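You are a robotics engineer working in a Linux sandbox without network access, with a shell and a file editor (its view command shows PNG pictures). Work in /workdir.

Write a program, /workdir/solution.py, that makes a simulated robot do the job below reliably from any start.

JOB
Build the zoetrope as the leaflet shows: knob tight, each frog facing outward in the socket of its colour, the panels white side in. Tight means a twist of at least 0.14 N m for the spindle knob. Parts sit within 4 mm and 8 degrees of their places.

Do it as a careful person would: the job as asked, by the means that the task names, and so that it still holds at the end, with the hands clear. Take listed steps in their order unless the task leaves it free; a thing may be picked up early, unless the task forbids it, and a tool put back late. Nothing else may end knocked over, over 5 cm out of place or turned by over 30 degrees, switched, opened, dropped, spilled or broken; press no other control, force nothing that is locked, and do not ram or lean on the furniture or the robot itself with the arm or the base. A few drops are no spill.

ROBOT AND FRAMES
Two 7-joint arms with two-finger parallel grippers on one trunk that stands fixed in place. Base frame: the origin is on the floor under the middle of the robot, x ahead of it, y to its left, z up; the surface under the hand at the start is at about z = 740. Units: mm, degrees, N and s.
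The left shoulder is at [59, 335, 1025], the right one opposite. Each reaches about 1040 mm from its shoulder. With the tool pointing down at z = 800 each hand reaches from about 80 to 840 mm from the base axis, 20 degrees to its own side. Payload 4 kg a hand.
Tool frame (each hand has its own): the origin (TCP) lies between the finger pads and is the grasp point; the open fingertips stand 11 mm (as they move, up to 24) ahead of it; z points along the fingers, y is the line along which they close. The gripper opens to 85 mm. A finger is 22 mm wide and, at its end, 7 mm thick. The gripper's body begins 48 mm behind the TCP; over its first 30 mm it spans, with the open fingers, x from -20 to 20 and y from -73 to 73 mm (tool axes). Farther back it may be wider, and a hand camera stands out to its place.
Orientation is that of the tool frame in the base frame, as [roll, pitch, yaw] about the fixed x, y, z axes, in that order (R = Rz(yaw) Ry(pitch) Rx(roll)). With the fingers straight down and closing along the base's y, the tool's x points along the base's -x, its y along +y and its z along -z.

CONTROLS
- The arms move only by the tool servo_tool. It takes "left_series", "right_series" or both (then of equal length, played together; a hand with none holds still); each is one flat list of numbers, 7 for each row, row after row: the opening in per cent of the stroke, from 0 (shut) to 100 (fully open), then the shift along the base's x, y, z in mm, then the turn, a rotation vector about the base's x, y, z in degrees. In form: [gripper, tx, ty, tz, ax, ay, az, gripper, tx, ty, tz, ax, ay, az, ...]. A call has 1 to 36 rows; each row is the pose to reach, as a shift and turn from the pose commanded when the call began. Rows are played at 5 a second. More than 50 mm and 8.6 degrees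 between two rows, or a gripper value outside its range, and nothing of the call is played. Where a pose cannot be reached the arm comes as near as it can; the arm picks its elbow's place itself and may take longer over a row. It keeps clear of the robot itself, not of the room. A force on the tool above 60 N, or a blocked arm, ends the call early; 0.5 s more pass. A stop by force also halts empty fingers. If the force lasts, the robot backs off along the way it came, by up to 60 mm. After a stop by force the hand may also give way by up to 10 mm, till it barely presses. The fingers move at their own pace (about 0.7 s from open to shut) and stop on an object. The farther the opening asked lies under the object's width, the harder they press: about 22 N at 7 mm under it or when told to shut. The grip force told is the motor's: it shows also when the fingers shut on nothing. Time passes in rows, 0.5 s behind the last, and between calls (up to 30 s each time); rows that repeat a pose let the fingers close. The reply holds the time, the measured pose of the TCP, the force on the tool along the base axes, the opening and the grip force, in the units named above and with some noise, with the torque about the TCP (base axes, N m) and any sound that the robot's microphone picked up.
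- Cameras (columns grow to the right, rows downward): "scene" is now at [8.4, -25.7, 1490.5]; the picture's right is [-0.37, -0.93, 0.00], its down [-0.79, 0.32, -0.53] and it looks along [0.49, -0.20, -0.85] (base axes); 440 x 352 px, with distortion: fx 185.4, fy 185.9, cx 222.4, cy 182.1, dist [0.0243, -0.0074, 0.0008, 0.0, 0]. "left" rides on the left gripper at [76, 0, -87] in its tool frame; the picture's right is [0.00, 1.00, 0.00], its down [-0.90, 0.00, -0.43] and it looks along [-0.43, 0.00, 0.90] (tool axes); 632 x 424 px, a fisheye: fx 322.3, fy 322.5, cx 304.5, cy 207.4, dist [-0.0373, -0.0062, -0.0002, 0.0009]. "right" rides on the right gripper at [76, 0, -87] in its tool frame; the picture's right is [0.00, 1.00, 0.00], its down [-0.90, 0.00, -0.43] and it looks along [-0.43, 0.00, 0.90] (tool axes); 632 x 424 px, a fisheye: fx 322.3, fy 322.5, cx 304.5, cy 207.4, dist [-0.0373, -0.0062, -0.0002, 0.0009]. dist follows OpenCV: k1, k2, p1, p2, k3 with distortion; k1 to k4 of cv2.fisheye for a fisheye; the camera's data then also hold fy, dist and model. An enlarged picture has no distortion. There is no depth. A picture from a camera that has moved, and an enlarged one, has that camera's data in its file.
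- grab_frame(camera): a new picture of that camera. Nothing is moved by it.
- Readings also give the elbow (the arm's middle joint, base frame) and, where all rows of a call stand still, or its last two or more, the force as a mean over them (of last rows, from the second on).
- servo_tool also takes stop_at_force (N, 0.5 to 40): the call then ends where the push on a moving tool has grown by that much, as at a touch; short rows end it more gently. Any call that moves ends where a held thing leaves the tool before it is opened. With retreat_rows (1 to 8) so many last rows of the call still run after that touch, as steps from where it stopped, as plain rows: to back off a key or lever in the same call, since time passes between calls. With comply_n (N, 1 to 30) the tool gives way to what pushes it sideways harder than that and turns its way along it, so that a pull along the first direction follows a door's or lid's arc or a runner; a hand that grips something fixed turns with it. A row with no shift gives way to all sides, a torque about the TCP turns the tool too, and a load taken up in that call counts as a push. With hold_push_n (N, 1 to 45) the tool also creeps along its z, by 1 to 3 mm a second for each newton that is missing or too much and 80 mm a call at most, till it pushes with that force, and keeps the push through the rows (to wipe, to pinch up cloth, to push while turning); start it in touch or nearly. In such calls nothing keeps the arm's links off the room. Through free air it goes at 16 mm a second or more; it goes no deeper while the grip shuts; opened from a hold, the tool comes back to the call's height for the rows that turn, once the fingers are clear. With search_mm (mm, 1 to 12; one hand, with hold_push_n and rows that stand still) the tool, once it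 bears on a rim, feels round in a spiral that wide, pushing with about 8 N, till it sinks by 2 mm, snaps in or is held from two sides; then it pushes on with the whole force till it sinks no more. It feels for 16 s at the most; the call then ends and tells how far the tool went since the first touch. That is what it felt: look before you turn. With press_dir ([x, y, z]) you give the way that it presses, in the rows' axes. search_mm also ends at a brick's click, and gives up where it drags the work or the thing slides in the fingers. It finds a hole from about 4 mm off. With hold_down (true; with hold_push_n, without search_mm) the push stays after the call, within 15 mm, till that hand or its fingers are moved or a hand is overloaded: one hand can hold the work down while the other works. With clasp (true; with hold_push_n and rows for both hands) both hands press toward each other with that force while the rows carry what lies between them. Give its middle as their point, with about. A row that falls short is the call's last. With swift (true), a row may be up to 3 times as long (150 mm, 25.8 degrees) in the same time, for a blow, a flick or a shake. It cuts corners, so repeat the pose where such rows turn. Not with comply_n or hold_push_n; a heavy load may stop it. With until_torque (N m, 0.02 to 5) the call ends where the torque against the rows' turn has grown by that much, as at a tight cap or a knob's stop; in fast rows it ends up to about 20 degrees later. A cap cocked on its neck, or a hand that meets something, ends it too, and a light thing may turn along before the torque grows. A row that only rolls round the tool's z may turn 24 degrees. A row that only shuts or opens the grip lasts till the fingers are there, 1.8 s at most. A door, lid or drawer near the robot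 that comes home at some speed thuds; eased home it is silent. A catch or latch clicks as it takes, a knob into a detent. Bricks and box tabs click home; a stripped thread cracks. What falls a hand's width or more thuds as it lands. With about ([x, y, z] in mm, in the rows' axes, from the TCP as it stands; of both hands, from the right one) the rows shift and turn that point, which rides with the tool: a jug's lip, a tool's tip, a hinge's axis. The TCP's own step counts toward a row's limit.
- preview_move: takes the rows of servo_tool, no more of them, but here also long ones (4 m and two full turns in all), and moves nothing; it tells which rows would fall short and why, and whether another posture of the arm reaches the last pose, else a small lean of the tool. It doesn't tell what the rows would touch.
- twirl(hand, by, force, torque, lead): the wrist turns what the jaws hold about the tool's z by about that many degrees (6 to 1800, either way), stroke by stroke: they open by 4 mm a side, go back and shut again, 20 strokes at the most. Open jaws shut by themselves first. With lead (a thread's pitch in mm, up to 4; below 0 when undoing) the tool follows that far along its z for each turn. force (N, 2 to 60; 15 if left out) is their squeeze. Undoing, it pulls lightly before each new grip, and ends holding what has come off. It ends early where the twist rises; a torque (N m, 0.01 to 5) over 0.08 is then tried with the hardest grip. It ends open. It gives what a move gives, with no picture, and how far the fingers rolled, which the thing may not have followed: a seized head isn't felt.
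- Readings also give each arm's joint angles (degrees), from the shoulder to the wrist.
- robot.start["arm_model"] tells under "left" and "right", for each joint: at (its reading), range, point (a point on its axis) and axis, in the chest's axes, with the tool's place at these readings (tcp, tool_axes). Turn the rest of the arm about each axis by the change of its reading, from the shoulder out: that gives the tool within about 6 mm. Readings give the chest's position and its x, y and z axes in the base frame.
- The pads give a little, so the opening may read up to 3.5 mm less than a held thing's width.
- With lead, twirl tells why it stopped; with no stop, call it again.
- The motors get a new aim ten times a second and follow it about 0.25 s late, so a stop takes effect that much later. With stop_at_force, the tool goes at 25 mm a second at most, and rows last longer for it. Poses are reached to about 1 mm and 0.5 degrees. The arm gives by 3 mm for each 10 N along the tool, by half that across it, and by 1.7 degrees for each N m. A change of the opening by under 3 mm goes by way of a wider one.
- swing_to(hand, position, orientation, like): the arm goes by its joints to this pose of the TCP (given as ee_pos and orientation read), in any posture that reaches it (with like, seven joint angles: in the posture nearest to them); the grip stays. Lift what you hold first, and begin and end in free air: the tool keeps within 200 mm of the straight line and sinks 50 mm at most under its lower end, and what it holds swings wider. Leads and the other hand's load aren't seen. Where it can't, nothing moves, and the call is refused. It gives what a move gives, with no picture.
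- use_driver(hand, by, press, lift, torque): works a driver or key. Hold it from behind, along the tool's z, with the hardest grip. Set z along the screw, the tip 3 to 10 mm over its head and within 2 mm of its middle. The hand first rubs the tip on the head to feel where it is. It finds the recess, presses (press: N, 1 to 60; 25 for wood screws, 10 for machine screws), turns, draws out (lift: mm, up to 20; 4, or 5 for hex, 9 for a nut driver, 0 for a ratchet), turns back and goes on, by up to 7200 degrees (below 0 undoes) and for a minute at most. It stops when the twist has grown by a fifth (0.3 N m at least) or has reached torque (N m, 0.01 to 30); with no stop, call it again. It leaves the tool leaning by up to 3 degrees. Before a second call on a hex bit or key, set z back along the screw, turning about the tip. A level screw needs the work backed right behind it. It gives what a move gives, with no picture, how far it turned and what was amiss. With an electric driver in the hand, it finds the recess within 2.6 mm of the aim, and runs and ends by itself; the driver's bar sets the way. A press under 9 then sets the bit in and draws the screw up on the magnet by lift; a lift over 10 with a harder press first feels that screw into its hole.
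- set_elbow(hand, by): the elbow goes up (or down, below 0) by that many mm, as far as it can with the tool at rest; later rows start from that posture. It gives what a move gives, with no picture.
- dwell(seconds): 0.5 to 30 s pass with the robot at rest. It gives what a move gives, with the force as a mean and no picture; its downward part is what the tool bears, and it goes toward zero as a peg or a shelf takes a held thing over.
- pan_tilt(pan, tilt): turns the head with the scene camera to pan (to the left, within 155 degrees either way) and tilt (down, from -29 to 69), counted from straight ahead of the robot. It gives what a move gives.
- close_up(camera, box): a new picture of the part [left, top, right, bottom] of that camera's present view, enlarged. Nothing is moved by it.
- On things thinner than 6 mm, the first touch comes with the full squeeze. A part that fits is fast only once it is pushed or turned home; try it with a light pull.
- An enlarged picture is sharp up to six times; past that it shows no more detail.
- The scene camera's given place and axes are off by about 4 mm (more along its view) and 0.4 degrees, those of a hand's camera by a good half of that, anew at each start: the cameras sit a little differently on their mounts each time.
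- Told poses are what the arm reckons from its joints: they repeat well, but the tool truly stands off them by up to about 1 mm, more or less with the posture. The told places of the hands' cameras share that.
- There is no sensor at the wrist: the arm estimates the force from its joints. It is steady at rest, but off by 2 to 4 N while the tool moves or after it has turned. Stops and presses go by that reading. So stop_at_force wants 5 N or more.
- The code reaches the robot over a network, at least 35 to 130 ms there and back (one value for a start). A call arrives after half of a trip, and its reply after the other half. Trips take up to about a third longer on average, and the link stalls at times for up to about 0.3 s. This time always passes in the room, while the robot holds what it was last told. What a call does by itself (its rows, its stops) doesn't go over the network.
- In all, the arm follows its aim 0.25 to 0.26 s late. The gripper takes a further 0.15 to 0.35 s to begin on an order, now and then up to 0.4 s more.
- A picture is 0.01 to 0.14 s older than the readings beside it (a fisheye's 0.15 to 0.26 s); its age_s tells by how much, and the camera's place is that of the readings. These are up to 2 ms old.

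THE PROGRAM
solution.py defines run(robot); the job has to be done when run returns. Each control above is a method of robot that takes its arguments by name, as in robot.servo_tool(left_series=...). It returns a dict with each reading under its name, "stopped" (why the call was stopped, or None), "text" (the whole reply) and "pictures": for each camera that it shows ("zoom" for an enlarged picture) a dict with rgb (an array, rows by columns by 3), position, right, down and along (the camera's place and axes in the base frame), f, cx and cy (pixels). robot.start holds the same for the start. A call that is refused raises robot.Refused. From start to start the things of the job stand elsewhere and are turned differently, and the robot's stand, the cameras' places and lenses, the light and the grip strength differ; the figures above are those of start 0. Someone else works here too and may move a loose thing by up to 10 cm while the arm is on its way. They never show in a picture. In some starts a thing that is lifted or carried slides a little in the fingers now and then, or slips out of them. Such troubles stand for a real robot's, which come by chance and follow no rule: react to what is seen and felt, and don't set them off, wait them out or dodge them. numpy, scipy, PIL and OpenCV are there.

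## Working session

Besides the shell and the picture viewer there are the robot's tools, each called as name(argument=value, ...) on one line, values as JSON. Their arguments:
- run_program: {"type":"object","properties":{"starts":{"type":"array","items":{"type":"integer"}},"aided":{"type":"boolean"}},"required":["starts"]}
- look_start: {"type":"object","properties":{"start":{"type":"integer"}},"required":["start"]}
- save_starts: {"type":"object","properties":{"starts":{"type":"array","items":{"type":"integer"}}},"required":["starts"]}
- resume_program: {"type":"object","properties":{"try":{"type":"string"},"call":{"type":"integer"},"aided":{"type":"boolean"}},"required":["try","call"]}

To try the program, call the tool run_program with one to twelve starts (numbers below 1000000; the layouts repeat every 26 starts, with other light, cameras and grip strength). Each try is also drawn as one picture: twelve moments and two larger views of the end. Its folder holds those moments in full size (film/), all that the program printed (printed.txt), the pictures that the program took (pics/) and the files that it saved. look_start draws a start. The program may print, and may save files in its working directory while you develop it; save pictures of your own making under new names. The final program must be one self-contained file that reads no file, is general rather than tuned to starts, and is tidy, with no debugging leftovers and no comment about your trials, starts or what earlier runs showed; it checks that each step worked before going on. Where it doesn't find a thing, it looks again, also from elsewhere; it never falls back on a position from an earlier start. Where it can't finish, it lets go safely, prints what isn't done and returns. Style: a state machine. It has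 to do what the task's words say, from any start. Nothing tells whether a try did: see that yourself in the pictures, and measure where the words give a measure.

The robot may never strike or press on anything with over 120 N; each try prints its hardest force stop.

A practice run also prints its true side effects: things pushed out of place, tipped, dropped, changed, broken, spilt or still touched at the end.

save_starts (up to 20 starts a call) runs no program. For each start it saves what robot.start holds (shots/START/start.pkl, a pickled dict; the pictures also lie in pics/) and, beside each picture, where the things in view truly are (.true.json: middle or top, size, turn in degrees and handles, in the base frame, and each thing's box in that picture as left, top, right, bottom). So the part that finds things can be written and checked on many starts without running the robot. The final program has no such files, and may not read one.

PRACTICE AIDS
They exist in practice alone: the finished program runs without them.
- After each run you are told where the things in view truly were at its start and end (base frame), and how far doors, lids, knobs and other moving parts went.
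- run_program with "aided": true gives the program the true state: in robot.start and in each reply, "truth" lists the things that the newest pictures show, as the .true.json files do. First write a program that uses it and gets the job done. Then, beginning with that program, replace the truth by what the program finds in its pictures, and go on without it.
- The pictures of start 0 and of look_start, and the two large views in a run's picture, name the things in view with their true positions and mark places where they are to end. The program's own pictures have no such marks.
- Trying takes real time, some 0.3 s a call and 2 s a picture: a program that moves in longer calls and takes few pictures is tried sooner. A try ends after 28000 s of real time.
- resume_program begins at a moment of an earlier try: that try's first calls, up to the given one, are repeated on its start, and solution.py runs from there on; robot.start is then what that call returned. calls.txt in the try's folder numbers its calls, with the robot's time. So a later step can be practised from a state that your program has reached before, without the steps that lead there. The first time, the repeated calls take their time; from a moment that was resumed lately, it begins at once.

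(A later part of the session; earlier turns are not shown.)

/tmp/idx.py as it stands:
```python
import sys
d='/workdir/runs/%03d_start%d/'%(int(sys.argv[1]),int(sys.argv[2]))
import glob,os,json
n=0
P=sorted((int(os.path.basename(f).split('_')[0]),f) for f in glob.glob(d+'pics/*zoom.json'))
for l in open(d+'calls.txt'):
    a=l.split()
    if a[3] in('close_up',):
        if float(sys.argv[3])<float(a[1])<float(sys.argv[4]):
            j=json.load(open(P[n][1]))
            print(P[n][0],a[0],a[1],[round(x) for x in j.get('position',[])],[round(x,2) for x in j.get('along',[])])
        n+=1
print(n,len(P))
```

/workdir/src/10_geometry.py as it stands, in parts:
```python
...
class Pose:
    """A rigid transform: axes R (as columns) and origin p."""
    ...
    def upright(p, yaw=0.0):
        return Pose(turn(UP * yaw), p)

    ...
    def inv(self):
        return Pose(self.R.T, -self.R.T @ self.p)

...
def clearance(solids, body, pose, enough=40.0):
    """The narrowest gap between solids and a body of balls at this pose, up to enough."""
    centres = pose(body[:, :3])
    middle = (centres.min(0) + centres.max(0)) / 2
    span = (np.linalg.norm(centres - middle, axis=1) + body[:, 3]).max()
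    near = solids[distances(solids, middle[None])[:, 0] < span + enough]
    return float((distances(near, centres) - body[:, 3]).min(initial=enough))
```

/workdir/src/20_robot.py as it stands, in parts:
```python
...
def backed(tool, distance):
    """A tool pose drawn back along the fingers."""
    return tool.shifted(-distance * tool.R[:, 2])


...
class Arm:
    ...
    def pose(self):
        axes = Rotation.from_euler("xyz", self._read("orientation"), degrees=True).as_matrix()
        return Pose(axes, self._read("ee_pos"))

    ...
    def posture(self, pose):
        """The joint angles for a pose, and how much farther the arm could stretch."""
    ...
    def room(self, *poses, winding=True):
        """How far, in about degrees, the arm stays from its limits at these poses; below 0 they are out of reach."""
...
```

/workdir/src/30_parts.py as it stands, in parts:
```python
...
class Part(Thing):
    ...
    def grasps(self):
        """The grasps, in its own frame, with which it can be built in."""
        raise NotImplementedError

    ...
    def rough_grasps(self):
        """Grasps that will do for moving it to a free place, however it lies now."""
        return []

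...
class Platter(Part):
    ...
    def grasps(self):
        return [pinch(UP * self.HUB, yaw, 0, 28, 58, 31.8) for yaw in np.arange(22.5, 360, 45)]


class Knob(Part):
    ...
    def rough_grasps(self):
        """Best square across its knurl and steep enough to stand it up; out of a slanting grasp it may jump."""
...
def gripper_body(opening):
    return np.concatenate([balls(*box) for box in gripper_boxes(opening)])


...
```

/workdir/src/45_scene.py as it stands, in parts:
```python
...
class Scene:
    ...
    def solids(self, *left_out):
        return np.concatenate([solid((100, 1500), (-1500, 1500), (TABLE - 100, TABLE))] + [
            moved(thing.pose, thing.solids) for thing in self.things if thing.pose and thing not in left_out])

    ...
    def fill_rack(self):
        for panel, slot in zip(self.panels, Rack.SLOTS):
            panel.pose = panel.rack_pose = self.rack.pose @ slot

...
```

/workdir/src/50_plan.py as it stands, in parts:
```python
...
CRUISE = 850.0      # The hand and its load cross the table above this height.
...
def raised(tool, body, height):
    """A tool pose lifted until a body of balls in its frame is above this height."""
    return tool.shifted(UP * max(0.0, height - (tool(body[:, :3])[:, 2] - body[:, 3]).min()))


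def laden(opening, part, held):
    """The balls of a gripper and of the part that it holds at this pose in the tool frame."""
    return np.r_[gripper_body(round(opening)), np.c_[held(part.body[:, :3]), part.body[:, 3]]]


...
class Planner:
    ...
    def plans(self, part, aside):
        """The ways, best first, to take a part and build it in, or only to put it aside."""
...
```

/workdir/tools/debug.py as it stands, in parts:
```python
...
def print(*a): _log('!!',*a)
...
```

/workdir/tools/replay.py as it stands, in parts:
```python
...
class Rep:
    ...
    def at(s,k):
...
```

run_program(starts=[162,163,164,165,166,167,168,169,170,171,172,176])

```text
start 162: the program ran to its end; ended at 1187 s after 638 calls; force stops 0; side effects: none; picture: runs/036_start162/film.png
truly, at the start (base frame, mm): zoetrope foot middle [514.0, -35.0, 781.0], turned 150.0 degrees; zoetrope platter middle [592.0, -419.0, 771.0], turned 161.0 degrees; hopping frog middle [430.0, 177.0, 772.0], turned -47.0 degrees; drum panel middle [372.0, 360.0, 801.0], turned -90.0 degrees; hopping frog middle [650.0, 184.0, 778.0], turned -65.0 degrees; drum panel middle [410.0, 360.0, 801.0], turned -90.0 degrees; hopping frog middle [446.0, 125.0, 773.0], turned 88.0 degrees; drum panel middle [448.0, 360.0, 801.0], turned -90.0 degrees; hopping frog middle [325.0, 440.0, 777.0], turned 114.0 degrees; drum panel middle [486.0, 360.0, 801.0], turned -90.0 degrees; hopping frog middle [731.0, 312.0, 779.0], turned 40.0 degrees; drum panel middle [524.0, 360.0, 801.0], turned -90.0 degrees; hopping frog middle [506.0, 253.0, 787.0], turned -158.0 degrees; drum panel middle [562.0, 360.0, 801.0], turned -90.0 degrees; hopping frog middle [336.0, 30.0, 770.0], turned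 37.0 degrees; drum panel middle [600.0, 360.0, 801.0], turned -90.0 degrees
truly, at the end (base frame, mm): zoetrope foot middle [514.0, -35.0, 781.0], turned 150.0 degrees; zoetrope platter middle [513.0, -35.0, 792.0], turned 161.0 degrees; hopping frog middle [535.0, 27.0, 799.0], turned 161.0 degrees; drum panel middle [614.0, -70.0, 828.0], turned 71.0 degrees; hopping frog middle [484.0, 25.0, 805.0], turned -154.0 degrees; drum panel middle [559.0, -130.0, 828.0], turned 26.0 degrees; hopping frog middle [451.0, -13.0, 811.0], turned -110.0 degrees; drum panel middle [418.0, -81.0, 828.0], turned -64.0 degrees; hopping frog middle [454.0, -64.0, 815.0], turned -64.0 degrees; drum panel middle [609.0, 11.0, 828.0], turned 116.0 degrees; hopping frog middle [492.0, -97.0, 817.0], turned -20.0 degrees; drum panel middle [478.0, -135.0, 828.0], turned -19.0 degrees; hopping frog middle [542.0, -94.0, 814.0], turned 26.0 degrees; drum panel middle [413.0, 0.0, 828.0], turned -109.0 degrees; hopping frog middle [575.0, -56.0, 808.0], turned 71.0 degrees; drum panel middle [467.0, 60.0, 828.0], turned -154.0 degrees
The zoetrope is built.

start 163: the program ran to its end; ended at 1714 s after 891 calls; force stops 0; side effects: none; picture: runs/036_start163/film.png
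truly, at the start (base frame, mm): zoetrope foot middle [462.0, -122.0, 781.0], turned -93.0 degrees; zoetrope platter middle [371.0, -534.0, 771.0], turned 24.0 degrees; hopping frog middle [633.0, 129.0, 761.0], turned -109.0 degrees; drum panel middle [272.0, 248.0, 801.0], turned -88.0 degrees; hopping frog middle [450.0, 47.0, 778.0], turned 12.0 degrees; drum panel middle [309.0, 250.0, 801.0], turned -88.0 degrees; hopping frog middle [507.0, 21.0, 773.0], turned -120.0 degrees; drum panel middle [347.0, 251.0, 801.0], turned -88.0 degrees; hopping frog middle [240.0, 95.0, 777.0], turned 70.0 degrees; drum panel middle [385.0, 252.0, 801.0], turned -88.0 degrees; hopping frog middle [623.0, 302.0, 779.0], turned 171.0 degrees; drum panel middle [423.0, 254.0, 801.0], turned -88.0 degrees; hopping frog middle [296.0, -56.0, 776.0], turned 104.0 degrees; drum panel middle [461.0, 255.0, 801.0], turned -88.0 degrees; hopping frog middle [239.0, -86.0, 770.0], turned -142.0 degrees; drum panel middle [499.0, 256.0, 801.0], turned -88.0 degrees
truly, at the end (base frame, mm): zoetrope foot middle [462.0, -122.0, 781.0], turned -93.0 degrees; zoetrope platter middle [462.0, -122.0, 792.0], turned 24.0 degrees; hopping frog middle [489.0, -182.0, 799.0], turned 24.0 degrees; drum panel middle [560.0, -160.0, 828.0], turned 69.0 degrees; hopping frog middle [524.0, -146.0, 805.0], turned 68.0 degrees; drum panel middle [505.0, -219.0, 828.0], turned 24.0 degrees; hopping frog middle [523.0, -95.0, 811.0], turned 114.0 degrees; drum panel middle [420.0, -25.0, 828.0], turned -156.0 degrees; hopping frog middle [486.0, -60.0, 815.0], turned 159.0 degrees; drum panel middle [423.0, -222.0, 828.0], turned -21.0 degrees; hopping frog middle [436.0, -62.0, 817.0], turned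 -157.0 degrees; drum panel middle [363.0, -83.0, 828.0], turned -111.0 degrees; hopping frog middle [401.0, -98.0, 814.0], turned -111.0 degrees; drum panel middle [365.0, -164.0, 828.0], turned -66.0 degrees; hopping frog middle [403.0, -148.0, 808.0], turned -67.0 degrees; drum panel middle [500.0, -23.0, 828.0], turned 159.0 degrees
carry: the left arm stopped in row 1 (left hand): the held thing left the tool; the commanded pose is now the measured one
carry: the pink frog is no longer in the hand
carry: the right arm stopped in row 21 (right hand): the held thing left the tool; the commanded pose is now the measured one
pick: the panel 3 is not where it was
pick: the panel 3 is not where it was
carry: the right arm stopped in row 11 (right hand): the held thing left the tool; the commanded pose is now the measured one
The zoetrope is built.

start 164: the program ran to its end; ended at 1305 s after 682 calls; force stops 0; side effects: none; picture: runs/036_start164/film.png
truly, at the start (base frame, mm): zoetrope foot middle [406.0, -210.0, 781.0], turned -66.0 degrees; zoetrope platter middle [495.0, -567.0, 771.0], turned -104.0 degrees; hopping frog middle [552.0, 284.0, 761.0], turned 87.0 degrees; drum panel middle [352.0, 188.0, 801.0], turned -93.0 degrees; hopping frog middle [640.0, -94.0, 767.0], turned -5.0 degrees; drum panel middle [389.0, 187.0, 801.0], turned -93.0 degrees; hopping frog middle [629.0, -193.0, 773.0], turned 58.0 degrees; drum panel middle [427.0, 185.0, 801.0], turned -93.0 degrees; hopping frog middle [310.0, 65.0, 777.0], turned -27.0 degrees; drum panel middle [465.0, 183.0, 801.0], turned -93.0 degrees; hopping frog middle [687.0, 148.0, 779.0], turned 126.0 degrees; drum panel middle [503.0, 181.0, 801.0], turned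 -93.0 degrees; hopping frog middle [365.0, 35.0, 787.0], turned -50.0 degrees; drum panel middle [541.0, 179.0, 801.0], turned -93.0 degrees; hopping frog middle [478.0, 89.0, 781.0], turned 6.0 degrees; drum panel middle [579.0, 177.0, 801.0], turned -93.0 degrees
truly, at the end (base frame, mm): zoetrope foot middle [406.0, -210.0, 781.0], turned -66.0 degrees; zoetrope platter middle [406.0, -210.0, 792.0], turned -103.0 degrees; hopping frog middle [342.0, -194.0, 799.0], turned -104.0 degrees; drum panel middle [496.0, -154.0, 828.0], turned 122.0 degrees; hopping frog middle [349.0, -245.0, 805.0], turned -58.0 degrees; drum panel middle [509.0, -234.0, 828.0], turned 76.0 degrees; hopping frog middle [390.0, -275.0, 811.0], turned -14.0 degrees; drum panel middle [315.0, -265.0, 828.0], turned -58.0 degrees; hopping frog middle [440.0, -266.0, 815.0], turned 31.0 degrees; drum panel middle [302.0, -185.0, 828.0], turned -103.0 degrees; hopping frog middle [470.0, -225.0, 817.0], turned 77.0 degrees; drum panel middle [461.0, -300.0, 828.0], turned 31.0 degrees; hopping frog middle [461.0, -175.0, 814.0], turned 121.0 degrees; drum panel middle [381.0, -312.0, 828.0], turned -13.0 degrees; hopping frog middle [421.0, -147.0, 808.0], turned 166.0 degrees; drum panel middle [350.0, -119.0, 828.0], turned -148.0 degrees
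release: the panel 2 is not seen in its seat
The zoetrope is built.

start 165: the program ran to its end; ended at 1190 s after 642 calls; force stops 0; side effects: none; picture: runs/036_start165/film.png
truly, at the start (base frame, mm): zoetrope foot middle [477.0, -93.0, 781.0], turned -38.0 degrees; zoetrope platter middle [484.0, -496.0, 771.0], turned 145.0 degrees; hopping frog middle [709.0, 345.0, 761.0], turned -111.0 degrees; drum panel middle [361.0, 299.0, 801.0], turned -90.0 degrees; hopping frog middle [588.0, 177.0, 778.0], turned 122.0 degrees; drum panel middle [399.0, 299.0, 801.0], turned -90.0 degrees; hopping frog middle [652.0, 30.0, 773.0], turned 101.0 degrees; drum panel middle [437.0, 299.0, 801.0], turned -90.0 degrees; hopping frog middle [330.0, 394.0, 777.0], turned 172.0 degrees; drum panel middle [475.0, 299.0, 801.0], turned -90.0 degrees; hopping frog middle [553.0, 82.0, 790.0], turned 93.0 degrees; drum panel middle [513.0, 299.0, 801.0], turned -90.0 degrees; hopping frog middle [637.0, -23.0, 776.0], turned -85.0 degrees; drum panel middle [551.0, 298.0, 801.0], turned -90.0 degrees; hopping frog middle [533.0, 150.0, 781.0], turned 69.0 degrees; drum panel middle [589.0, 298.0, 801.0], turned -90.0 degrees
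truly, at the end (base frame, mm): zoetrope foot middle [477.0, -93.0, 781.0], turned -38.0 degrees; zoetrope platter middle [477.0, -93.0, 792.0], turned 145.0 degrees; hopping frog middle [515.0, -39.0, 799.0], turned 145.0 degrees; drum panel middle [564.0, -154.0, 828.0], turned 55.0 degrees; hopping frog middle [466.0, -27.0, 805.0], turned -170.0 degrees; drum panel middle [495.0, -196.0, 828.0], turned 10.0 degrees; hopping frog middle [423.0, -55.0, 811.0], turned -125.0 degrees; drum panel middle [582.0, -75.0, 828.0], turned 100.0 degrees; hopping frog middle [412.0, -104.0, 815.0], turned -80.0 degrees; drum panel middle [416.0, -179.0, 828.0], turned -35.0 degrees; hopping frog middle [439.0, -147.0, 817.0], turned -35.0 degrees; drum panel middle [373.0, -111.0, 828.0], turned -80.0 degrees; hopping frog middle [488.0, -158.0, 814.0], turned 10.0 degrees; drum panel middle [391.0, -32.0, 828.0], turned -125.0 degrees; hopping frog middle [530.0, -130.0, 808.0], turned 55.0 degrees; drum panel middle [459.0, 12.0, 828.0], turned -170.0 degrees
locate: the green frog is not where it was
recover: the right arm fell short by 39 mm and 0 degrees
The zoetrope is built.

start 166: the program ran to its end; ended at 1596 s after 902 calls; force stops 0; side effects: none; picture: runs/036_start166/film.png
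truly, at the start (base frame, mm): zoetrope foot middle [441.0, -246.0, 781.0], turned 88.0 degrees; zoetrope platter middle [484.0, -642.0, 771.0], turned 63.0 degrees; hopping frog middle [562.0, -76.0, 761.0], turned -113.0 degrees; drum panel middle [322.0, 160.0, 801.0], turned -90.0 degrees; hopping frog middle [339.0, 248.0, 767.0], turned -58.0 degrees; drum panel middle [360.0, 160.0, 801.0], turned -90.0 degrees; hopping frog middle [503.0, 237.0, 773.0], turned -77.0 degrees; drum panel middle [398.0, 160.0, 801.0], turned -90.0 degrees; hopping frog middle [436.0, -109.0, 777.0], turned -139.0 degrees; drum panel middle [436.0, 160.0, 801.0], turned -90.0 degrees; hopping frog middle [309.0, -202.0, 779.0], turned -179.0 degrees; drum panel middle [474.0, 160.0, 801.0], turned -90.0 degrees; hopping frog middle [329.0, -25.0, 787.0], turned 151.0 degrees; drum panel middle [512.0, 160.0, 801.0], turned -90.0 degrees; hopping frog middle [358.0, 47.0, 781.0], turned 7.0 degrees; drum panel middle [550.0, 160.0, 801.0], turned -90.0 degrees
truly, at the end (base frame, mm): zoetrope foot middle [441.0, -247.0, 781.0], turned 88.0 degrees; zoetrope platter middle [441.0, -246.0, 792.0], turned 64.0 degrees; hopping frog middle [500.0, -275.0, 799.0], turned 64.0 degrees; drum panel middle [346.0, -199.0, 828.0], turned -116.0 degrees; hopping frog middle [504.0, -225.0, 805.0], turned 108.0 degrees; drum panel middle [407.0, -146.0, 828.0], turned -161.0 degrees; hopping frog middle [470.0, -186.0, 811.0], turned 154.0 degrees; drum panel middle [488.0, -151.0, 828.0], turned 154.0 degrees; hopping frog middle [419.0, -184.0, 815.0], turned -161.0 degrees; drum panel middle [541.0, -212.0, 828.0], turned 109.0 degrees; hopping frog middle [382.0, -217.0, 817.0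], turned -116.0 degrees; drum panel middle [536.0, -293.0, 828.0], turned 64.0 degrees; hopping frog middle [379.0, -267.0, 814.0], turned -72.0 degrees; drum panel middle [341.0, -280.0, 828.0], turned -71.0 degrees; hopping frog middle [412.0, -305.0, 808.0], turned -26.0 degrees; drum panel middle [394.0, -341.0, 828.0], turned -26.0 degrees
locate: the green frog is not where it was
pick: the red frog is not where it was
locate: the red frog is not where it was
insert: the orange frog has turned in the fingers
insert: the orange frog has turned in the fingers
carry: the right arm stopped in row 2 (right hand): the held thing left the tool; the commanded pose is now the measured one
The zoetrope is built.

start 167: the program ran to its end; ended at 1510 s after 825 calls; force stops 0; side effects: none; picture: runs/036_start167/film.png
truly, at the start (base frame, mm): zoetrope foot middle [500.0, -222.0, 781.0], turned -176.0 degrees; zoetrope platter middle [516.0, -572.0, 771.0], turned -160.0 degrees; hopping frog middle [649.0, -113.0, 761.0], turned 91.0 degrees; drum panel middle [372.0, 210.0, 801.0], turned -90.0 degrees; hopping frog middle [603.0, 86.0, 778.0], turned 127.0 degrees; drum panel middle [410.0, 210.0, 801.0], turned -90.0 degrees; hopping frog middle [323.0, 41.0, 773.0], turned -53.0 degrees; drum panel middle [448.0, 210.0, 801.0], turned -90.0 degrees; hopping frog middle [539.0, -31.0, 777.0], turned -35.0 degrees; drum panel middle [486.0, 210.0, 801.0], turned -90.0 degrees; hopping frog middle [684.0, 241.0, 779.0], turned -118.0 degrees; drum panel middle [524.0, 210.0, 801.0], turned -90.0 degrees; hopping frog middle [358.0, -28.0, 776.0], turned 16.0 degrees; drum panel middle [562.0, 210.0, 801.0], turned -90.0 degrees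; hopping frog middle [369.0, -241.0, 770.0], turned 69.0 degrees; drum panel middle [600.0, 210.0, 801.0], turned -90.0 degrees
truly, at the end (base frame, mm): zoetrope foot middle [501.0, -222.0, 781.0], turned -177.0 degrees; zoetrope platter middle [501.0, -222.0, 792.0], turned -45.0 degrees; hopping frog middle [454.0, -269.0, 799.0], turned -45.0 degrees; drum panel middle [501.0, -328.0, 828.0], turned 0.0 degrees; hopping frog middle [501.0, -288.0, 805.0], turned 0.0 degrees; drum panel middle [426.0, -297.0, 828.0], turned -45.0 degrees; hopping frog middle [548.0, -269.0, 811.0], turned 45.0 degrees; drum panel middle [501.0, -116.0, 828.0], turned -180.0 degrees; hopping frog middle [567.0, -222.0, 815.0], turned 90.0 degrees; drum panel middle [426.0, -147.0, 828.0], turned -135.0 degrees; hopping frog middle [547.0, -175.0, 817.0], turned 136.0 degrees; drum panel middle [395.0, -222.0, 828.0], turned -90.0 degrees; hopping frog middle [501.0, -156.0, 814.0], turned 180.0 degrees; drum panel middle [576.0, -296.0, 828.0], turned 45.0 degrees; hopping frog middle [455.0, -176.0, 808.0], turned -135.0 degrees; drum panel middle [607.0, -221.0, 828.0], turned 90.0 degrees
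carry: the right arm stopped in row 10 (right hand): the held thing left the tool; the commanded pose is now the measured one
carry: the panel 5 is no longer in the hand
recover: the left arm stopped in row 1 (left hand): the held thing left the tool; the commanded pose is now the measured one
pick: the fingers shut to 69 mm, which is not the panel 5
The zoetrope is built.

start 168: the program ran to its end; ended at 2027 s after 1020 calls; force stops 0; side effects: none; picture: runs/036_start168/film.png
truly, at the start (base frame, mm): zoetrope foot middle [585.0, -85.0, 781.0], turned -106.0 degrees; zoetrope platter middle [532.0, -429.0, 771.0], turned 59.0 degrees; hopping frog middle [735.0, 364.0, 761.0], turned 32.0 degrees; drum panel middle [422.0, 310.0, 801.0], turned -90.0 degrees; hopping frog middle [449.0, 403.0, 767.0], turned 60.0 degrees; drum panel middle [460.0, 310.0, 801.0], turned -90.0 degrees; hopping frog middle [431.0, 50.0, 773.0], turned -96.0 degrees; drum panel middle [498.0, 310.0, 801.0], turned -90.0 degrees; hopping frog middle [731.0, 273.0, 777.0], turned -116.0 degrees; drum panel middle [536.0, 310.0, 801.0], turned -90.0 degrees; hopping frog middle [546.0, 80.0, 779.0], turned -174.0 degrees; drum panel middle [574.0, 310.0, 801.0], turned -90.0 degrees; hopping frog middle [560.0, 407.0, 776.0], turned 125.0 degrees; drum panel middle [612.0, 310.0, 801.0], turned -90.0 degrees; hopping frog middle [726.0, 183.0, 770.0], turned 99.0 degrees; drum panel middle [650.0, 310.0, 801.0], turned -90.0 degrees
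truly, at the end (base frame, mm): zoetrope foot middle [585.0, -83.0, 781.0], turned -106.0 degrees; zoetrope platter middle [585.0, -82.0, 792.0], turned -107.0 degrees; hopping frog middle [522.0, -63.0, 799.0], turned -107.0 degrees; drum panel middle [484.0, -51.0, 828.0], turned -107.0 degrees; hopping frog middle [526.0, -114.0, 805.0], turned -62.0 degrees; drum panel middle [492.0, -132.0, 828.0], turned -62.0 degrees; hopping frog middle [565.0, -146.0, 811.0], turned -18.0 degrees; drum panel middle [635.0, -176.0, 828.0], turned 28.0 degrees; hopping frog middle [616.0, -141.0, 815.0], turned 28.0 degrees; drum panel middle [535.0, 11.0, 828.0], turned -152.0 degrees; hopping frog middle [648.0, -102.0, 817.0], turned 73.0 degrees; drum panel middle [554.0, -184.0, 828.0], turned -17.0 degrees; hopping frog middle [643.0, -52.0, 814.0], turned 118.0 degrees; drum panel middle [679.0, -33.0, 828.0], turned 118.0 degrees; hopping frog middle [604.0, -21.0, 808.0], turned 163.0 degrees; drum panel middle [715.0, 32.0, 748.0], turned 143.0 degrees
locate: the teal frog is not where it was
locate: the blue frog is not where it was
insert: the panel 7 ended 7 mm above its seat
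release: the panel 7 is not seen in its seat
locate: the panel 7 is not where it was
locate: the panel 7 is not where it was
drag: there is no way to take the panel 7
drag: there is no way to take the panel 7
locate: the panel 5 is not where it was
drag: there is no way to take the panel 7
drag: there is no way to take the panel 7
drag: there is no way to take the panel 7
drag: there is no way to take the panel 7
drag: there is no way to take the panel 7
drag: there is no way to take the panel 7
Not done: panel 7.

start 169: the program ran to its end; ended at 1351 s after 744 calls; force stops 0; side effects: none; picture: runs/036_start169/film.png
truly, at the start (base frame, mm): zoetrope foot middle [562.0, -22.0, 781.0], turned -85.0 degrees; zoetrope platter middle [583.0, -345.0, 771.0], turned -90.0 degrees; hopping frog middle [461.0, 160.0, 772.0], turned -179.0 degrees; drum panel middle [422.0, 360.0, 801.0], turned -90.0 degrees; hopping frog middle [722.0, 404.0, 767.0], turned -178.0 degrees; drum panel middle [460.0, 360.0, 801.0], turned -90.0 degrees; hopping frog middle [682.0, -152.0, 773.0], turned 79.0 degrees; drum panel middle [498.0, 360.0, 801.0], turned -90.0 degrees; hopping frog middle [372.0, 424.0, 777.0], turned 107.0 degrees; drum panel middle [536.0, 360.0, 801.0], turned -90.0 degrees; hopping frog middle [430.0, -20.0, 779.0], turned 118.0 degrees; drum panel middle [574.0, 360.0, 801.0], turned -90.0 degrees; hopping frog middle [607.0, 115.0, 776.0], turned -147.0 degrees; drum panel middle [612.0, 360.0, 801.0], turned -90.0 degrees; hopping frog middle [394.0, 81.0, 770.0], turned -106.0 degrees; drum panel middle [650.0, 360.0, 801.0], turned -90.0 degrees
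truly, at the end (base frame, mm): zoetrope foot middle [562.0, -22.0, 781.0], turned -86.0 degrees; zoetrope platter middle [562.0, -22.0, 792.0], turned -178.0 degrees; hopping frog middle [560.0, 44.0, 799.0], turned -177.0 degrees; drum panel middle [491.0, -100.0, 828.0], turned -43.0 degrees; hopping frog middle [513.0, 23.0, 805.0], turned -133.0 degrees; drum panel middle [567.0, -128.0, 828.0], turned 2.0 degrees; hopping frog middle [496.0, -25.0, 811.0], turned -88.0 degrees; drum panel middle [456.0, -26.0, 828.0], turned -87.0 degrees; hopping frog middle [517.0, -71.0, 815.0], turned -43.0 degrees; drum panel middle [668.0, -17.0, 828.0], turned 92.0 degrees; hopping frog middle [565.0, -88.0, 817.0], turned 3.0 degrees; drum panel middle [558.0, 84.0, 828.0], turned -178.0 degrees; hopping frog middle [610.0, -66.0, 814.0], turned 47.0 degrees; drum panel middle [484.0, 50.0, 828.0], turned -132.0 degrees; hopping frog middle [627.0, -19.0, 808.0], turned 92.0 degrees; drum panel middle [634.0, 56.0, 828.0], turned 137.0 degrees
locate: the blue frog is not where it was
pick: the knob is not where it was
locate: the knob is not where it was
The zoetrope is built.

start 170: the program ran to its end; ended at 1341 s after 733 calls; force stops 0; side effects: none; picture: runs/036_start170/film.png
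truly, at the start (base frame, mm): zoetrope foot middle [544.0, -105.0, 781.0], turned -163.0 degrees; zoetrope platter middle [458.0, -462.0, 771.0], turned 162.0 degrees; hopping frog middle [723.0, 265.0, 761.0], turned -79.0 degrees; drum panel middle [378.0, 323.0, 801.0], turned -91.0 degrees; hopping frog middle [321.0, -25.0, 767.0], turned -37.0 degrees; drum panel middle [416.0, 322.0, 801.0], turned -91.0 degrees; hopping frog middle [725.0, 323.0, 773.0], turned -104.0 degrees; drum panel middle [454.0, 322.0, 801.0], turned -91.0 degrees; hopping frog middle [338.0, 297.0, 777.0], turned -99.0 degrees; drum panel middle [492.0, 321.0, 801.0], turned -91.0 degrees; hopping frog middle [472.0, 241.0, 790.0], turned 123.0 degrees; drum panel middle [530.0, 320.0, 801.0], turned -91.0 degrees; hopping frog middle [636.0, 143.0, 787.0], turned -28.0 degrees; drum panel middle [568.0, 320.0, 801.0], turned -91.0 degrees; hopping frog middle [382.0, -215.0, 770.0], turned 99.0 degrees; drum panel middle [606.0, 319.0, 801.0], turned -91.0 degrees
truly, at the end (base frame, mm): zoetrope foot middle [544.0, -105.0, 781.0], turned -163.0 degrees; zoetrope platter middle [544.0, -104.0, 792.0], turned 72.0 degrees; hopping frog middle [607.0, -124.0, 799.0], turned 73.0 degrees; drum panel middle [512.0, -206.0, 828.0], turned -17.0 degrees; hopping frog middle [603.0, -74.0, 805.0], turned 117.0 degrees; drum panel middle [450.0, -153.0, 828.0], turned -62.0 degrees; hopping frog middle [564.0, -41.0, 811.0], turned 163.0 degrees; drum panel middle [443.0, -72.0, 828.0], turned -107.0 degrees; hopping frog middle [513.0, -45.0, 815.0], turned -153.0 degrees; drum panel middle [593.0, -198.0, 828.0], turned 27.0 degrees; hopping frog middle [481.0, -85.0, 817.0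], turned -110.0 degrees; drum panel middle [645.0, -136.0, 828.0], turned 73.0 degrees; hopping frog middle [486.0, -135.0, 814.0], turned -63.0 degrees; drum panel middle [495.0, -10.0, 828.0], turned -152.0 degrees; hopping frog middle [524.0, -166.0, 808.0], turned -17.0 degrees; drum panel middle [576.0, -3.0, 828.0], turned 163.0 degrees
locate: the green frog is not where it was
The zoetrope is built.

start 171: the program ran to its end; ended at 1503 s after 756 calls; force stops 0; side effects: none; picture: runs/036_start171/film.png
truly, at the start (base frame, mm): zoetrope foot middle [591.0, -201.0, 781.0], turned -54.0 degrees; zoetrope platter middle [534.0, -654.0, 771.0], turned -99.0 degrees; hopping frog middle [774.0, 84.0, 761.0], turned -147.0 degrees; drum panel middle [422.0, 160.0, 801.0], turned -90.0 degrees; hopping frog middle [717.0, 56.0, 767.0], turned -135.0 degrees; drum panel middle [460.0, 160.0, 801.0], turned -90.0 degrees; hopping frog middle [509.0, 88.0, 784.0], turned 124.0 degrees; drum panel middle [498.0, 160.0, 801.0], turned -90.0 degrees; hopping frog middle [428.0, -176.0, 777.0], turned -64.0 degrees; drum panel middle [536.0, 160.0, 801.0], turned -90.0 degrees; hopping frog middle [405.0, -308.0, 779.0], turned 32.0 degrees; drum panel middle [574.0, 160.0, 801.0], turned -90.0 degrees; hopping frog middle [487.0, 256.0, 776.0], turned -168.0 degrees; drum panel middle [612.0, 160.0, 801.0], turned -90.0 degrees; hopping frog middle [392.0, -54.0, 770.0], turned 144.0 degrees; drum panel middle [650.0, 160.0, 801.0], turned -90.0 degrees
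truly, at the end (base frame, mm): zoetrope foot middle [591.0, -201.0, 781.0], turned -54.0 degrees; zoetrope platter middle [591.0, -201.0, 792.0], turned 55.0 degrees; hopping frog middle [645.0, -240.0, 799.0], turned 55.0 degrees; drum panel middle [653.0, -115.0, 828.0], turned 145.0 degrees; hopping frog middle [657.0, -190.0, 805.0], turned 101.0 degrees; drum panel middle [696.0, -184.0, 828.0], turned 99.0 degrees; hopping frog middle [630.0, -147.0, 811.0], turned 145.0 degrees; drum panel middle [678.0, -263.0, 828.0], turned 54.0 degrees; hopping frog middle [580.0, -136.0, 815.0], turned -171.0 degrees; drum panel middle [506.0, -141.0, 828.0], turned -125.0 degrees; hopping frog middle [538.0, -163.0, 817.0], turned -126.0 degrees; drum panel middle [530.0, -288.0, 828.0], turned -36.0 degrees; hopping frog middle [527.0, -212.0, 814.0], turned -80.0 degrees; drum panel middle [609.0, -306.0, 828.0], turned 9.0 degrees; hopping frog middle [554.0, -254.0, 808.0], turned -34.0 degrees; drum panel middle [487.0, -219.0, 828.0], turned -81.0 degrees
carry: the platter's place is not clear
locate: the green frog is not where it was
carry: the platter's place is not clear
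locate: the green frog is not where it was
locate: the blue frog is not where it was
The zoetrope is built.

start 172: the program ran to its end; ended at 1440 s after 755 calls; force stops 0; side effects: none; picture: runs/036_start172/film.png
truly, at the start (base frame, mm): zoetrope foot middle [331.0, -235.0, 781.0], turned -165.0 degrees; zoetrope platter middle [356.0, -657.0, 771.0], turned -68.0 degrees; hopping frog middle [461.0, 256.0, 761.0], turned 75.0 degrees; drum panel middle [272.0, 160.0, 801.0], turned -90.0 degrees; hopping frog middle [312.0, -81.0, 767.0], turned 161.0 degrees; drum panel middle [310.0, 160.0, 801.0], turned -90.0 degrees; hopping frog middle [580.0, 208.0, 773.0], turned 32.0 degrees; drum panel middle [348.0, 160.0, 801.0], turned -90.0 degrees; hopping frog middle [256.0, 40.0, 788.0], turned -15.0 degrees; drum panel middle [386.0, 160.0, 801.0], turned -90.0 degrees; hopping frog middle [579.0, 75.0, 779.0], turned 128.0 degrees; drum panel middle [424.0, 160.0, 801.0], turned -90.0 degrees; hopping frog middle [494.0, 38.0, 787.0], turned 61.0 degrees; drum panel middle [462.0, 160.0, 801.0], turned -90.0 degrees; hopping frog middle [511.0, -122.0, 770.0], turned 157.0 degrees; drum panel middle [500.0, 160.0, 801.0], turned -90.0 degrees
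truly, at the end (base frame, mm): zoetrope foot middle [331.0, -235.0, 781.0], turned -165.0 degrees; zoetrope platter middle [331.0, -235.0, 792.0], turned -69.0 degrees; hopping frog middle [270.0, -259.0, 799.0], turned -69.0 degrees; drum panel middle [288.0, -332.0, 828.0], turned -24.0 degrees; hopping frog middle [304.0, -296.0, 805.0], turned -24.0 degrees; drum panel middle [370.0, -334.0, 828.0], turned 21.0 degrees; hopping frog middle [355.0, -297.0, 811.0], turned 22.0 degrees; drum panel middle [428.0, -278.0, 828.0], turned 66.0 degrees; hopping frog middle [392.0, -262.0, 815.0], turned 65.0 degrees; drum panel middle [430.0, -197.0, 828.0], turned 111.0 degrees; hopping frog middle [393.0, -211.0, 817.0], turned 112.0 degrees; drum panel middle [234.0, -192.0, 828.0], turned -114.0 degrees; hopping frog middle [357.0, -175.0, 814.0], turned 156.0 degrees; drum panel middle [293.0, -136.0, 828.0], turned -159.0 degrees; hopping frog middle [308.0, -175.0, 808.0], turned -158.0 degrees; drum panel middle [374.0, -138.0, 828.0], turned 156.0 degrees
pick: the knob is not where it was
locate: the knob is not where it was
The zoetrope is built.

start 176: the program ran to its end; ended at 1465 s after 926 calls; force stops 0; side effects: none; picture: runs/036_start176/film.png
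truly, at the start (base frame, mm): zoetrope foot middle [428.0, -110.0, 781.0], turned -113.0 degrees; zoetrope platter middle [375.0, -506.0, 771.0], turned -162.0 degrees; hopping frog middle [211.0, 313.0, 761.0], turned -15.0 degrees; drum panel middle [251.0, 297.0, 801.0], turned -89.0 degrees; hopping frog middle [221.0, -62.0, 767.0], turned -74.0 degrees; drum panel middle [289.0, 298.0, 801.0], turned -89.0 degrees; hopping frog middle [386.0, 94.0, 784.0], turned -128.0 degrees; drum panel middle [327.0, 298.0, 801.0], turned -89.0 degrees; hopping frog middle [258.0, 3.0, 777.0], turned 146.0 degrees; drum panel middle [365.0, 299.0, 801.0], turned -89.0 degrees; hopping frog middle [601.0, 299.0, 779.0], turned 27.0 degrees; drum panel middle [403.0, 299.0, 801.0], turned -89.0 degrees; hopping frog middle [436.0, 176.0, 787.0], turned -14.0 degrees; drum panel middle [441.0, 300.0, 801.0], turned -89.0 degrees; hopping frog middle [249.0, 177.0, 781.0], turned 71.0 degrees; drum panel middle [479.0, 300.0, 801.0], turned -89.0 degrees
truly, at the end (base frame, mm): zoetrope foot middle [428.0, -110.0, 781.0], turned -114.0 degrees; zoetrope platter middle [428.0, -110.0, 792.0], turned -162.0 degrees; hopping frog middle [211.0, 313.0, 761.0], turned -15.0 degrees; drum panel middle [396.0, -9.0, 828.0], turned -162.0 degrees; hopping frog middle [369.0, -80.0, 805.0], turned -117.0 degrees; drum panel middle [523.0, -158.0, 828.0], turned 63.0 degrees; hopping frog middle [365.0, -130.0, 811.0], turned -73.0 degrees; drum panel middle [461.0, -212.0, 828.0], turned 18.0 degrees; hopping frog middle [398.0, -169.0, 815.0], turned -27.0 degrees; drum panel middle [476.0, -15.0, 828.0], turned 153.0 degrees; hopping frog middle [448.0, -173.0, 817.0],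 turned 18.0 degrees; drum panel middle [334.0, -62.0, 828.0], turned -117.0 degrees; hopping frog middle [486.0, -140.0, 814.0], turned 62.0 degrees; drum panel middle [380.0, -204.0, 828.0], turned -27.0 degrees; hopping frog middle [490.0, -90.0, 808.0], turned 108.0 degrees; drum panel middle [327.0, -142.0, 828.0], turned -72.0 degrees
make_room: there is no way to take the red frog
make_room: there is no way to take the red frog
make_room: there is no way to take the red frog
make_room: there is no way to take the red frog
make_room: there is no way to take the red frog
make_room: there is no way to take the red frog
locate: the pink frog is not where it was
make_room: there is no way to take the red frog
make_room: there is no way to take the red frog
make_room: there is no way to take the red frog
make_room: there is no way to take the red frog
make_room: there is no way to take the red frog
make_room: there is no way to take the red frog
Not done: red frog.
```

```bash
cd /workdir/tools; python3 /tmp/idx.py 33 168 900 1500 | awk '{printf "%s | ", $0}'; sed -n '/^class Panel/,/^def finger_boxes/p' ../src/30_parts.py | sed -n '38,90p'
```

```text
    def grasps(self):
        return [pinch(self.handle, yaw, pitch, 13, 20, 4, pitch / 4, 2) for yaw in (90, 270) for pitch in (0, 12, 24)]

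    @staticmethod
    def upended(pose):
        return pose.swung(180 * EX, Panel.middle)

    def from_other_end(self, grasps):
        return [carried(self.upended(Pose()), grasp) for grasp in grasps]

    def spare_grasps(self):
        choices = itertools.product((50, 65, 80, 93), (0, 180), range(-135, 136, 15), (0, 5, 9.5))
        across = [pinch(UP * z, yaw, pitch, 8 - probe, STROKE, 2 * self.HALF, (z - 50) / 8 + probe / 2, probe=probe)
                  for z, yaw, pitch, probe in choices]
        pinches = [pinch(level(yaw) * side * self.HALF + UP * z, yaw, side * pitch, 20, 22, 4, 0, 2)
                   for yaw in (90, 270) for side in (-1, 1) for z, pitch in ((65, 90), (100, 45))]
        found = [grasp for grasp in across + pinches if grasp.tool.inv()(self.CORNERS)[:, 2].min() > -35]
        return found + self.from_other_end(found)

    def touches(self):
        """Poses of the half-open fingers with both their tips on one of its faces."""
        faces = [Pose(turn(45 * x * EY), (x, y, z)) for x, y, z in block((-2, 2), (0, -14, 14), (50, 26, 74))]
        return [carried(face, pinch(np.zeros(3), yaw, pitch, 0, 28, 28, norm(face.p - self.middle) / 8))
                for face in faces for yaw in range(0, 360, 30) for pitch in (0, -20, 20, -35, 35)]


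def finger_boxes(opening):Traceback (most recent call last):
  File "/tmp/idx.py", line 6, in <module>
    for l in open(d+'calls.txt'):
             ~~~~^^^^^^^^^^^^^^^
FileNotFoundError: [Errno 2] No such file or directory: '/workdir/runs/033_start168/calls.txt'
```

```bash
cd /workdir/tools; cat > /tmp/g.py <<'E'
from replay import *
import lib,io
lib._LOG=io.StringIO()
R=Rep(35,150);b,st=R.at(1);sc=b.scene
sc.rack.pose=Pose.upright((384,299,740),0.8);sc.fill_rack()
f=sc.frogs[0];f.fitted=False;f.pose=Pose.upright((211,312,740),-15-90)
a=b.rig.arms['left'];S=sc.solids(f)
print(len(b.planner.plans(f,False)))
for name,G in(('g',f.grasps()),('r',f.rough_grasps())):
    L=[]
    for g in G:
        t=f.pose@g.tool
        gap=min(clearance(S,gripper_body(g.opening),backed(t,by),8) for by in(0,20,50))
        lifted=raised(t,laden(g.width,f,g.tool.inv()),CRUISE+25)
        rooms=[a.room(x) for x in(t,backed(t,50),lifted)]
        L.append((min(gap-1,min(rooms)),gap,rooms,t.yaw,t.tilt,g.width,g.opening,a.posture(t)[0],a.posture(lifted)[0]))
    L.sort(key=lambda x:-x[0])
    for l in L[:6]: print(name,np.array([l[0],l[1],*l[2],*l[3:7]]),l[7].round(),l[8].round())
E
PYTHONPATH=$PYTHONPATH:. python3 /tmp/g.py
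```

```text
16
g [  -9.1   -6.8   -9.1   -4.3    0.4 -105.   150.    27.5   37.5] [ 59.  38.   0. 151.  59.  25. -15.] [ 59.   5.   0. 142.  25.  58.  28.]
g [ -9.1  -6.8  -9.1  -4.3   0.4  75.  150.   27.5  37.5] [ 59.  38.   0. 151.  59.  25. 165.] [  59.    5.    0.  142.   25.   58. -152.]
g [  -9.4   -8.4   -4.8   -0.5    5.3 -105.   150.    27.5   37.5] [ -37.   37.    0.  145.  -40.   29. -178.] [-37.   9.   0. 137. -21.  61. 156.]
g [ -9.4  -8.4  -3.    1.9   5.3  75.  150.   27.5  37.5] [-37.  37.   0. 145. -40.  29.   2.] [-37.   9.   0. 137. -21.  61. -24.]
g [  -9.5   -7.4   -9.5   -4.7   -0.2 -105.   150.    27.5   37.5] [ 59.  39.   0. 151.  63.  24. -18.] [ 59.   5.   0. 142.  26.  57.  28.]
g [ -9.5  -7.4  -9.5  -4.7  -0.2  75.  150.   27.5  37.5] [ 59.  39.   0. 151.  63.  24. 162.] [  59.    5.    0.  142.   26.   57. -152.]
r [ -1.4  -0.3  -1.4   4.    9.6   0.  160.9  31.   43. ] [ 21.  28.   0. 143.  13.  27. -32.] [ 21.   4.   0. 132.   7.  62. -24.]
r [ -1.4  -0.3  -1.4   4.    9.6   0.  160.9  31.   37. ] [ 21.  28.   0. 143.  13.  27. -32.] [ 21.   4.   0. 132.   7.  62. -24.]
r [ -1.4   1.9  -1.4   4.    5.8 180.  160.9  31.   43. ] [ 21.  28.   0. 143.  13.  27. 148.] [ 21.   4.   0. 132.   7.  62. 156.]
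r [ -1.4   1.9  -1.4   4.    5.8 180.  160.9  31.   37. ] [ 21.  28.   0. 143.  13.  27. 148.] [ 21.   4.   0. 132.   7.  62. 156.]
r [ -1.7   2.4  -1.7   3.6   5.8 180.  160.9  31.   43. ] [ 21.  29.   0. 144.  14.  26. 147.] [ 21.   4.   0. 133.   7.  62. 156.]
r [ -1.7   2.4  -1.7   3.6   5.8 180.  160.9  31.   37. ] [ 21.  29.   0. 144.  14.  26. 147.] [ 21.   4.   0. 133.   7.  62. 156.]
```

```bash
cd /workdir/tools; python3 /tmp/idx.py 36 168 1000 1700 | awk '{printf "%s | ", $0}'; cat >> /tmp/g.py <<'E'
for p in b.planner.plans(f,False)[:16:3]:
    g=p.grasp;t=f.pose@g.tool;print('%.1f'%p.cost,p.arm.side,p.way,np.array([t.yaw,t.tilt,g.width,g.opening,clearance(S,gripper_body(g.opening),t,8),p.arm.room(t)]),p.arm.posture(t)[0].round())
for dx in(-3,-1,1,3):
  for yaw in(-112,-105,-98):
    f.pose=Pose.upright((211+dx,312,740),yaw);P=b.planner.plans(f,False);print(dx,yaw,len(P),P and (P[0].arm.side,P[0].way,round(P[0].cost)))
E
PYTHONPATH=$PYTHONPATH:. python3 /tmp/g.py | tail -19
```

```text
560 516 1005.8 [513, 14, 993] [-0.08, -0.22, -0.97] | 566 522 1015.0 [511, 15, 994] [-0.07, -0.2, -0.98] | 572 528 1024.5 [514, 14, 994] [-0.08, -0.21, -0.98] | 577 533 1034.3 [672, 18, 1068] [-0.04, -0.03, -1.0] | 578 534 1036.9 [672, 18, 1068] [-0.04, -0.03, -1.0] | 580 536 1039.9 [702, -15, 1017] [-0.14, 0.16, -0.98] | 581 537 1040.5 [702, -15, 1018] [-0.14, 0.16, -0.98] | 590 545 1057.1 [678, -86, 1029] [-0.28, 0.26, -0.92] | 591 546 1058.1 [678, -86, 1028] [-0.28, 0.26, -0.92] | 595 550 1063.1 [622, -32, 1056] [-0.34, 0.26, -0.9] | 597 552 1064.7 [670, 37, 1055] [-0.34, 0.26, -0.9] | 598 553 1064.9 [669, 37, 1055] [-0.34, 0.26, -0.9] | 603 558 1084.9 [555, -114, 1083] [-0.3, 0.31, -0.9] | 605 560 1086.5 [614, -55, 1083] [-0.31, 0.3, -0.9] | 608 563 1096.7 [592, -64, 1062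] [-0.3, 0.31, -0.9] | 610 565 1098.3 [652, -5, 1062] [-0.31, 0.31, -0.9] | 611 566 1098.5 [652, -5, 1062] [-0.31, 0.31, -0.9] | 615 570 1105.4 [683, -80, 977] [-0.35, 0.26, -0.9] | 624 578 1117.0 [686, -75, 998] [-0.35, 0.25, -0.9] | 625 579 1117.4 [686, -75, 998] [-0.35, 0.25, -0.9] | 627 581 1120.0 [688, -71, 953] [-0.37, 0.21, -0.91] | 628 582 1120.4 [688, -71, 952] [-0.37, 0.21, -0.91] | 633 587 1128.3 [688, -71, 928] [-0.37, 0.21, -0.9] | 636 590 1132.5 [689, -68, 977] [-0.37, 0.2, -0.91] | 637 591 1133.4 [689, -68, 977] [-0.37, 0.2, -0.91] | 641 595 1142.8 [569, 310, 1036] [-0.3, -0.3, -0.9] | 643 597 1144.5 [653, 311, 1036] [-0.3, -0.31, -0.9] | 647 601 1152.0 [611, 234, 991] [-0.0, 0.43, -0.9] | 655 609 1165.1 [438, -74, 1040] [0.25, 0.35, -0.9] | 656 610 1165.7 [438, -74, 1040] [0.25, 0.35, -0.9] | 659 612 1167.7 [439, -71, 997] [0.26, 0.35, -0.9] | 660 613 1168.3 [439, -71, 997] [0.26, 0.35, -0.9] | 668 621 1183.7 [495, -113, 1015] [0.26, 0.35, -0.9] | 669 622 1185.0 [495, -113, 1015] [0.26, 0.35, -0.9] | 672 625 1189.2 [531, 311, 1037] [0.25, 0.35, -0.9] | 674 627 1190.8 [616, 311, 1036] [0.25, 0.35, -0.9] | 678 631 1195.3 [575, 234, 992] [-0.0, 0.44, -0.9] | 686 639 1210.6 [474, -180, 1040] [-0.07, 0.42, -0.9] | 687 640 1211.0 [474, -180, 1040] [-0.08, 0.42, -0.9] | 689 642 1213.7 [473, -179, 999] [-0.07, 0.43, -0.9] | 690 643 1214.1 [473, -179, 999] [-0.07, 0.43, -0.9] | 698 651 1228.5 [542, -169, 1016] [-0.07, 0.43, -0.9] | 699 652 1229.7 [542, -169, 1017] [-0.07, 0.43, -0.9] | 703 655 1234.4 [578, 310, 1036] [-0.07, 0.43, -0.9] | 705 657 1236.0 [493, 311, 1037] [-0.07, 0.42, -0.9] | 710 662 1245.7 [536, 415, 973] [-0.01, -0.6, -0.8] | 719 671 1266.6 [435, -130, 1022] [0.49, -0.36, -0.79] | 720 672 1267.6 [435, -130, 1022] [0.49, -0.36, -0.79] | 722 674 1269.7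 [434, -133, 980] [0.49, -0.36, -0.79] | 723 675 1270.7 [434, -133, 980] [0.49, -0.36, -0.79] | 731 683 1285.2 [467, -69, 998] [0.49, -0.36, -0.79] | 732 684 1286.4 [467, -69, 998] [0.49, -0.36, -0.79] | 738 689 1302.7 [379, 311, 1037] [-0.3, -0.31, -0.9] | 740 691 1304.6 [464, 309, 1038] [-0.31, -0.3, -0.9] | 744 695 1312.3 [424, 203, 972] [-0.01, 0.61, -0.79] | 752 703 1327.6 [700, -195, 1023] [-0.6, -0.09, -0.79] | 753 704 1328.0 [700, -195, 1023] [-0.6, -0.09, -0.79] | 755 706 1330.6 [699, -195, 980] [-0.61, -0.09, -0.79] | 756 707 1331.1 [699, -195, 980] [-0.61, -0.09, -0.79] | 764 715 1345.8 [697, -125, 998] [-0.6, -0.1, -0.79] | 765 716 1346.6 [697, -125, 999] [-0.6, -0.1, -0.79] | 768 719 1350.4 [519, 253, 1028] [-0.07, -0.17, -0.98] | 770 721 1352.0 [434, 253, 1030] [-0.06, -0.17, -0.98] | 774 725 1363.1 [500, 178, 948] [-0.0, 0.76, -0.65] | 784 734 1382.0 [571, 81, 1003] [0.61, -0.44, -0.65] | 785 735 1382.8 [571, 81, 1003] [0.61, -0.44, -0.65] | 787 737 1385.3 [571, 80, 959] [0.62, -0.45, -0.64] | 788 738 1385.7 [571, 80, 959] [0.62, -0.45, -0.64] | 796 746 1400.9 [514, 36, 974] [0.62, -0.45, -0.65] | 797 747 1401.8 [514, 36, 974] [0.62, -0.45, -0.65] | 802 752 1413.6 [416, 310, 1036] [-0.3, -0.3, -0.9] | 804 754 1415.4 [502, 312, 1036] [-0.31, -0.31, -0.9] | 807 757 1419.0 [574, -12, 992] [0.06, -0.42, -0.91] | 814 764 1435.1 [659, -104, 993] [-0.42, 0.1, -0.9] | 819 768 1442.1 [461, 234, 991] [-0.01, 0.43, -0.9] | 827 776 1458.7 [518, -216, 1040] [-0.23, 0.37, -0.9] | 828 777 1459.1 [518, -216, 1040] [-0.23, 0.37, -0.9] | 830 779 1461.8 [518, -216, 998] [-0.23, 0.37, -0.9] | 831 780 1462.2 [518, -216, 998] [-0.23, 0.37, -0.9] | 839 788 1476.6 [580, -180, 1016] [-0.24, 0.37, -0.9] | 840 789 1477.8 [580, -180, 1016] [-0.24, 0.37, -0.9] | 843 792 1480.9 [653, 6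, 1005] [-0.23, 0.36, -0.9] | 845 794 1482.5 [724, 52, 1005] [-0.23, 0.36, -0.9] | 849 798 1491.2 [734, 71, 983] [-0.38, 0.2, -0.9] | 851 800 1492.8 [695, -4, 984] [-0.38, 0.2, -0.9] | 858 806 1518.4 [557, -114, 1083] [-0.31, 0.31, -0.9] | 860 808 1520.0 [615, -54, 1084] [-0.31, 0.31, -0.9] | 864 812 1532.6 [644, 8, 977] [-0.18, 0.04, -0.98] | 866 814 1534.4 [665, 88, 977] [-0.18, 0.05, -0.98] | 871 819 1553.0 [596, -44, 1082] [-0.42, 0.11, -0.9] | 873 821 1554.6 [575, -126, 1084] [-0.42, 0.11, -0.9] | 877 825 1568.9 [575, -103, 1053] [-0.42, 0.11, -0.9] | 879 827 1570.5 [552, -183, 1052] [-0.42, 0.11, -0.9] | 880 828 1570.8 [552, -183, 1052] [-0.42, 0.11, -0.9] | 886 834 1586.5 [493, -116, 965] [0.4, -0.15, -0.9] | 896 843 1599.7 [493, -126, 989] [0.41, -0.12, -0.9] | 897 844 1600.1 [493, -126, 989] [0.41, -0.12, -0.9] | 899 846 1604.7 [498, -133, 945] [0.37, -0.04, -0.93] | 900 847 1605.1 [498, -132, 945] [0.37, -0.04, -0.93] | 905 852 1612.7 [499, -132, 921] [0.36, -0.04, -0.93] | 908 855 1617.3 [501, -139, 970] [0.36, -0.04, -0.93] | 909 856 1618.6 [501, -139, 970] [0.36, -0.04, -0.93] | 913 860 1625.9 [646, -101, 1070] [-0.14, -0.41, -0.9] | 915 862 1627.5 [726, -126, 1070] [-0.13, -0.41, -0.9] | 916 863 1627.7 [726, -126, 1070] [-0.13, -0.41, -0.9] | 920 867 1633.9 [603, -22, 1065] [-0.14, -0.41, -0.9] | 922 869 1635.7 [628, 58, 1064] [-0.14, -0.41, -0.9] | 923 870 1635.9 [628, 58, 1064] [-0.14, -0.41, -0.9] | 928 875 1658.0 [607, 92, 1013] [-0.14, -0.41, -0.9] | 930 877 1659.6 [686, 65, 1012] [-0.13, -0.41, -0.9] | 935 882 1683.2 [665, 184, 892] [-0.11, -0.62, -0.78] | 302 302 | r [ -1.7   2.4  -1.7   3.6   5.8 180.  160.9  31.   37. ] [ 21.  29.   0. 144.  14.  26. 147.] [ 21.   4.   0. 133.   7.  62. 156.]
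20.7 right Way.DIRECT [165.  180.   33.   49.    8.   34.8] [77. 62.  0. 52. -0. 65. 88.]
24.2 right Way.DIRECT [165.  165.   33.   43.    8.   31.4] [84. 64.  0. 50. 16. 69. 75.]
27.3 right Way.DIRECT [-15.  180.   33.   49.    8.   34.8] [ 77.  62.   0.  52.  -0.  65. -92.]
28.0 right Way.DIRECT [165.  150.   33.   43.    7.1  24.4] [90. 70.  0. 44. 30. 77. 65.]
34.9 right Way.DIRECT [-15.  150.   33.   49.    8.   24.1] [  90.   70.    0.   44.   30.   77. -115.]
36.7 right Way.DIRECT [-15.  150.   33.   43.    7.1  24.4] [  90.   70.    0.   44.   30.   77. -115.]
-3 -112 16 ('right', <Way.DIRECT: 1>, 20)
-3 -105 16 ('right', <Way.DIRECT: 1>, 20)
-3 -98 16 ('right', <Way.DIRECT: 1>, 20)
-1 -112 16 ('right', <Way.DIRECT: 1>, 21)
-1 -105 16 ('right', <Way.DIRECT: 1>, 20)
-1 -98 16 ('right', <Way.DIRECT: 1>, 20)
1 -112 16 ('right', <Way.DIRECT: 1>, 23)
1 -105 16 ('right', <Way.DIRECT: 1>, 21)
1 -98 16 ('right', <Way.DIRECT: 1>, 20)
3 -112 16 ('right', <Way.DIRECT: 1>, 23)
3 -105 16 ('right', <Way.DIRECT: 1>, 22)
3 -98 16 ('right', <Way.DIRECT: 1>, 21)
```

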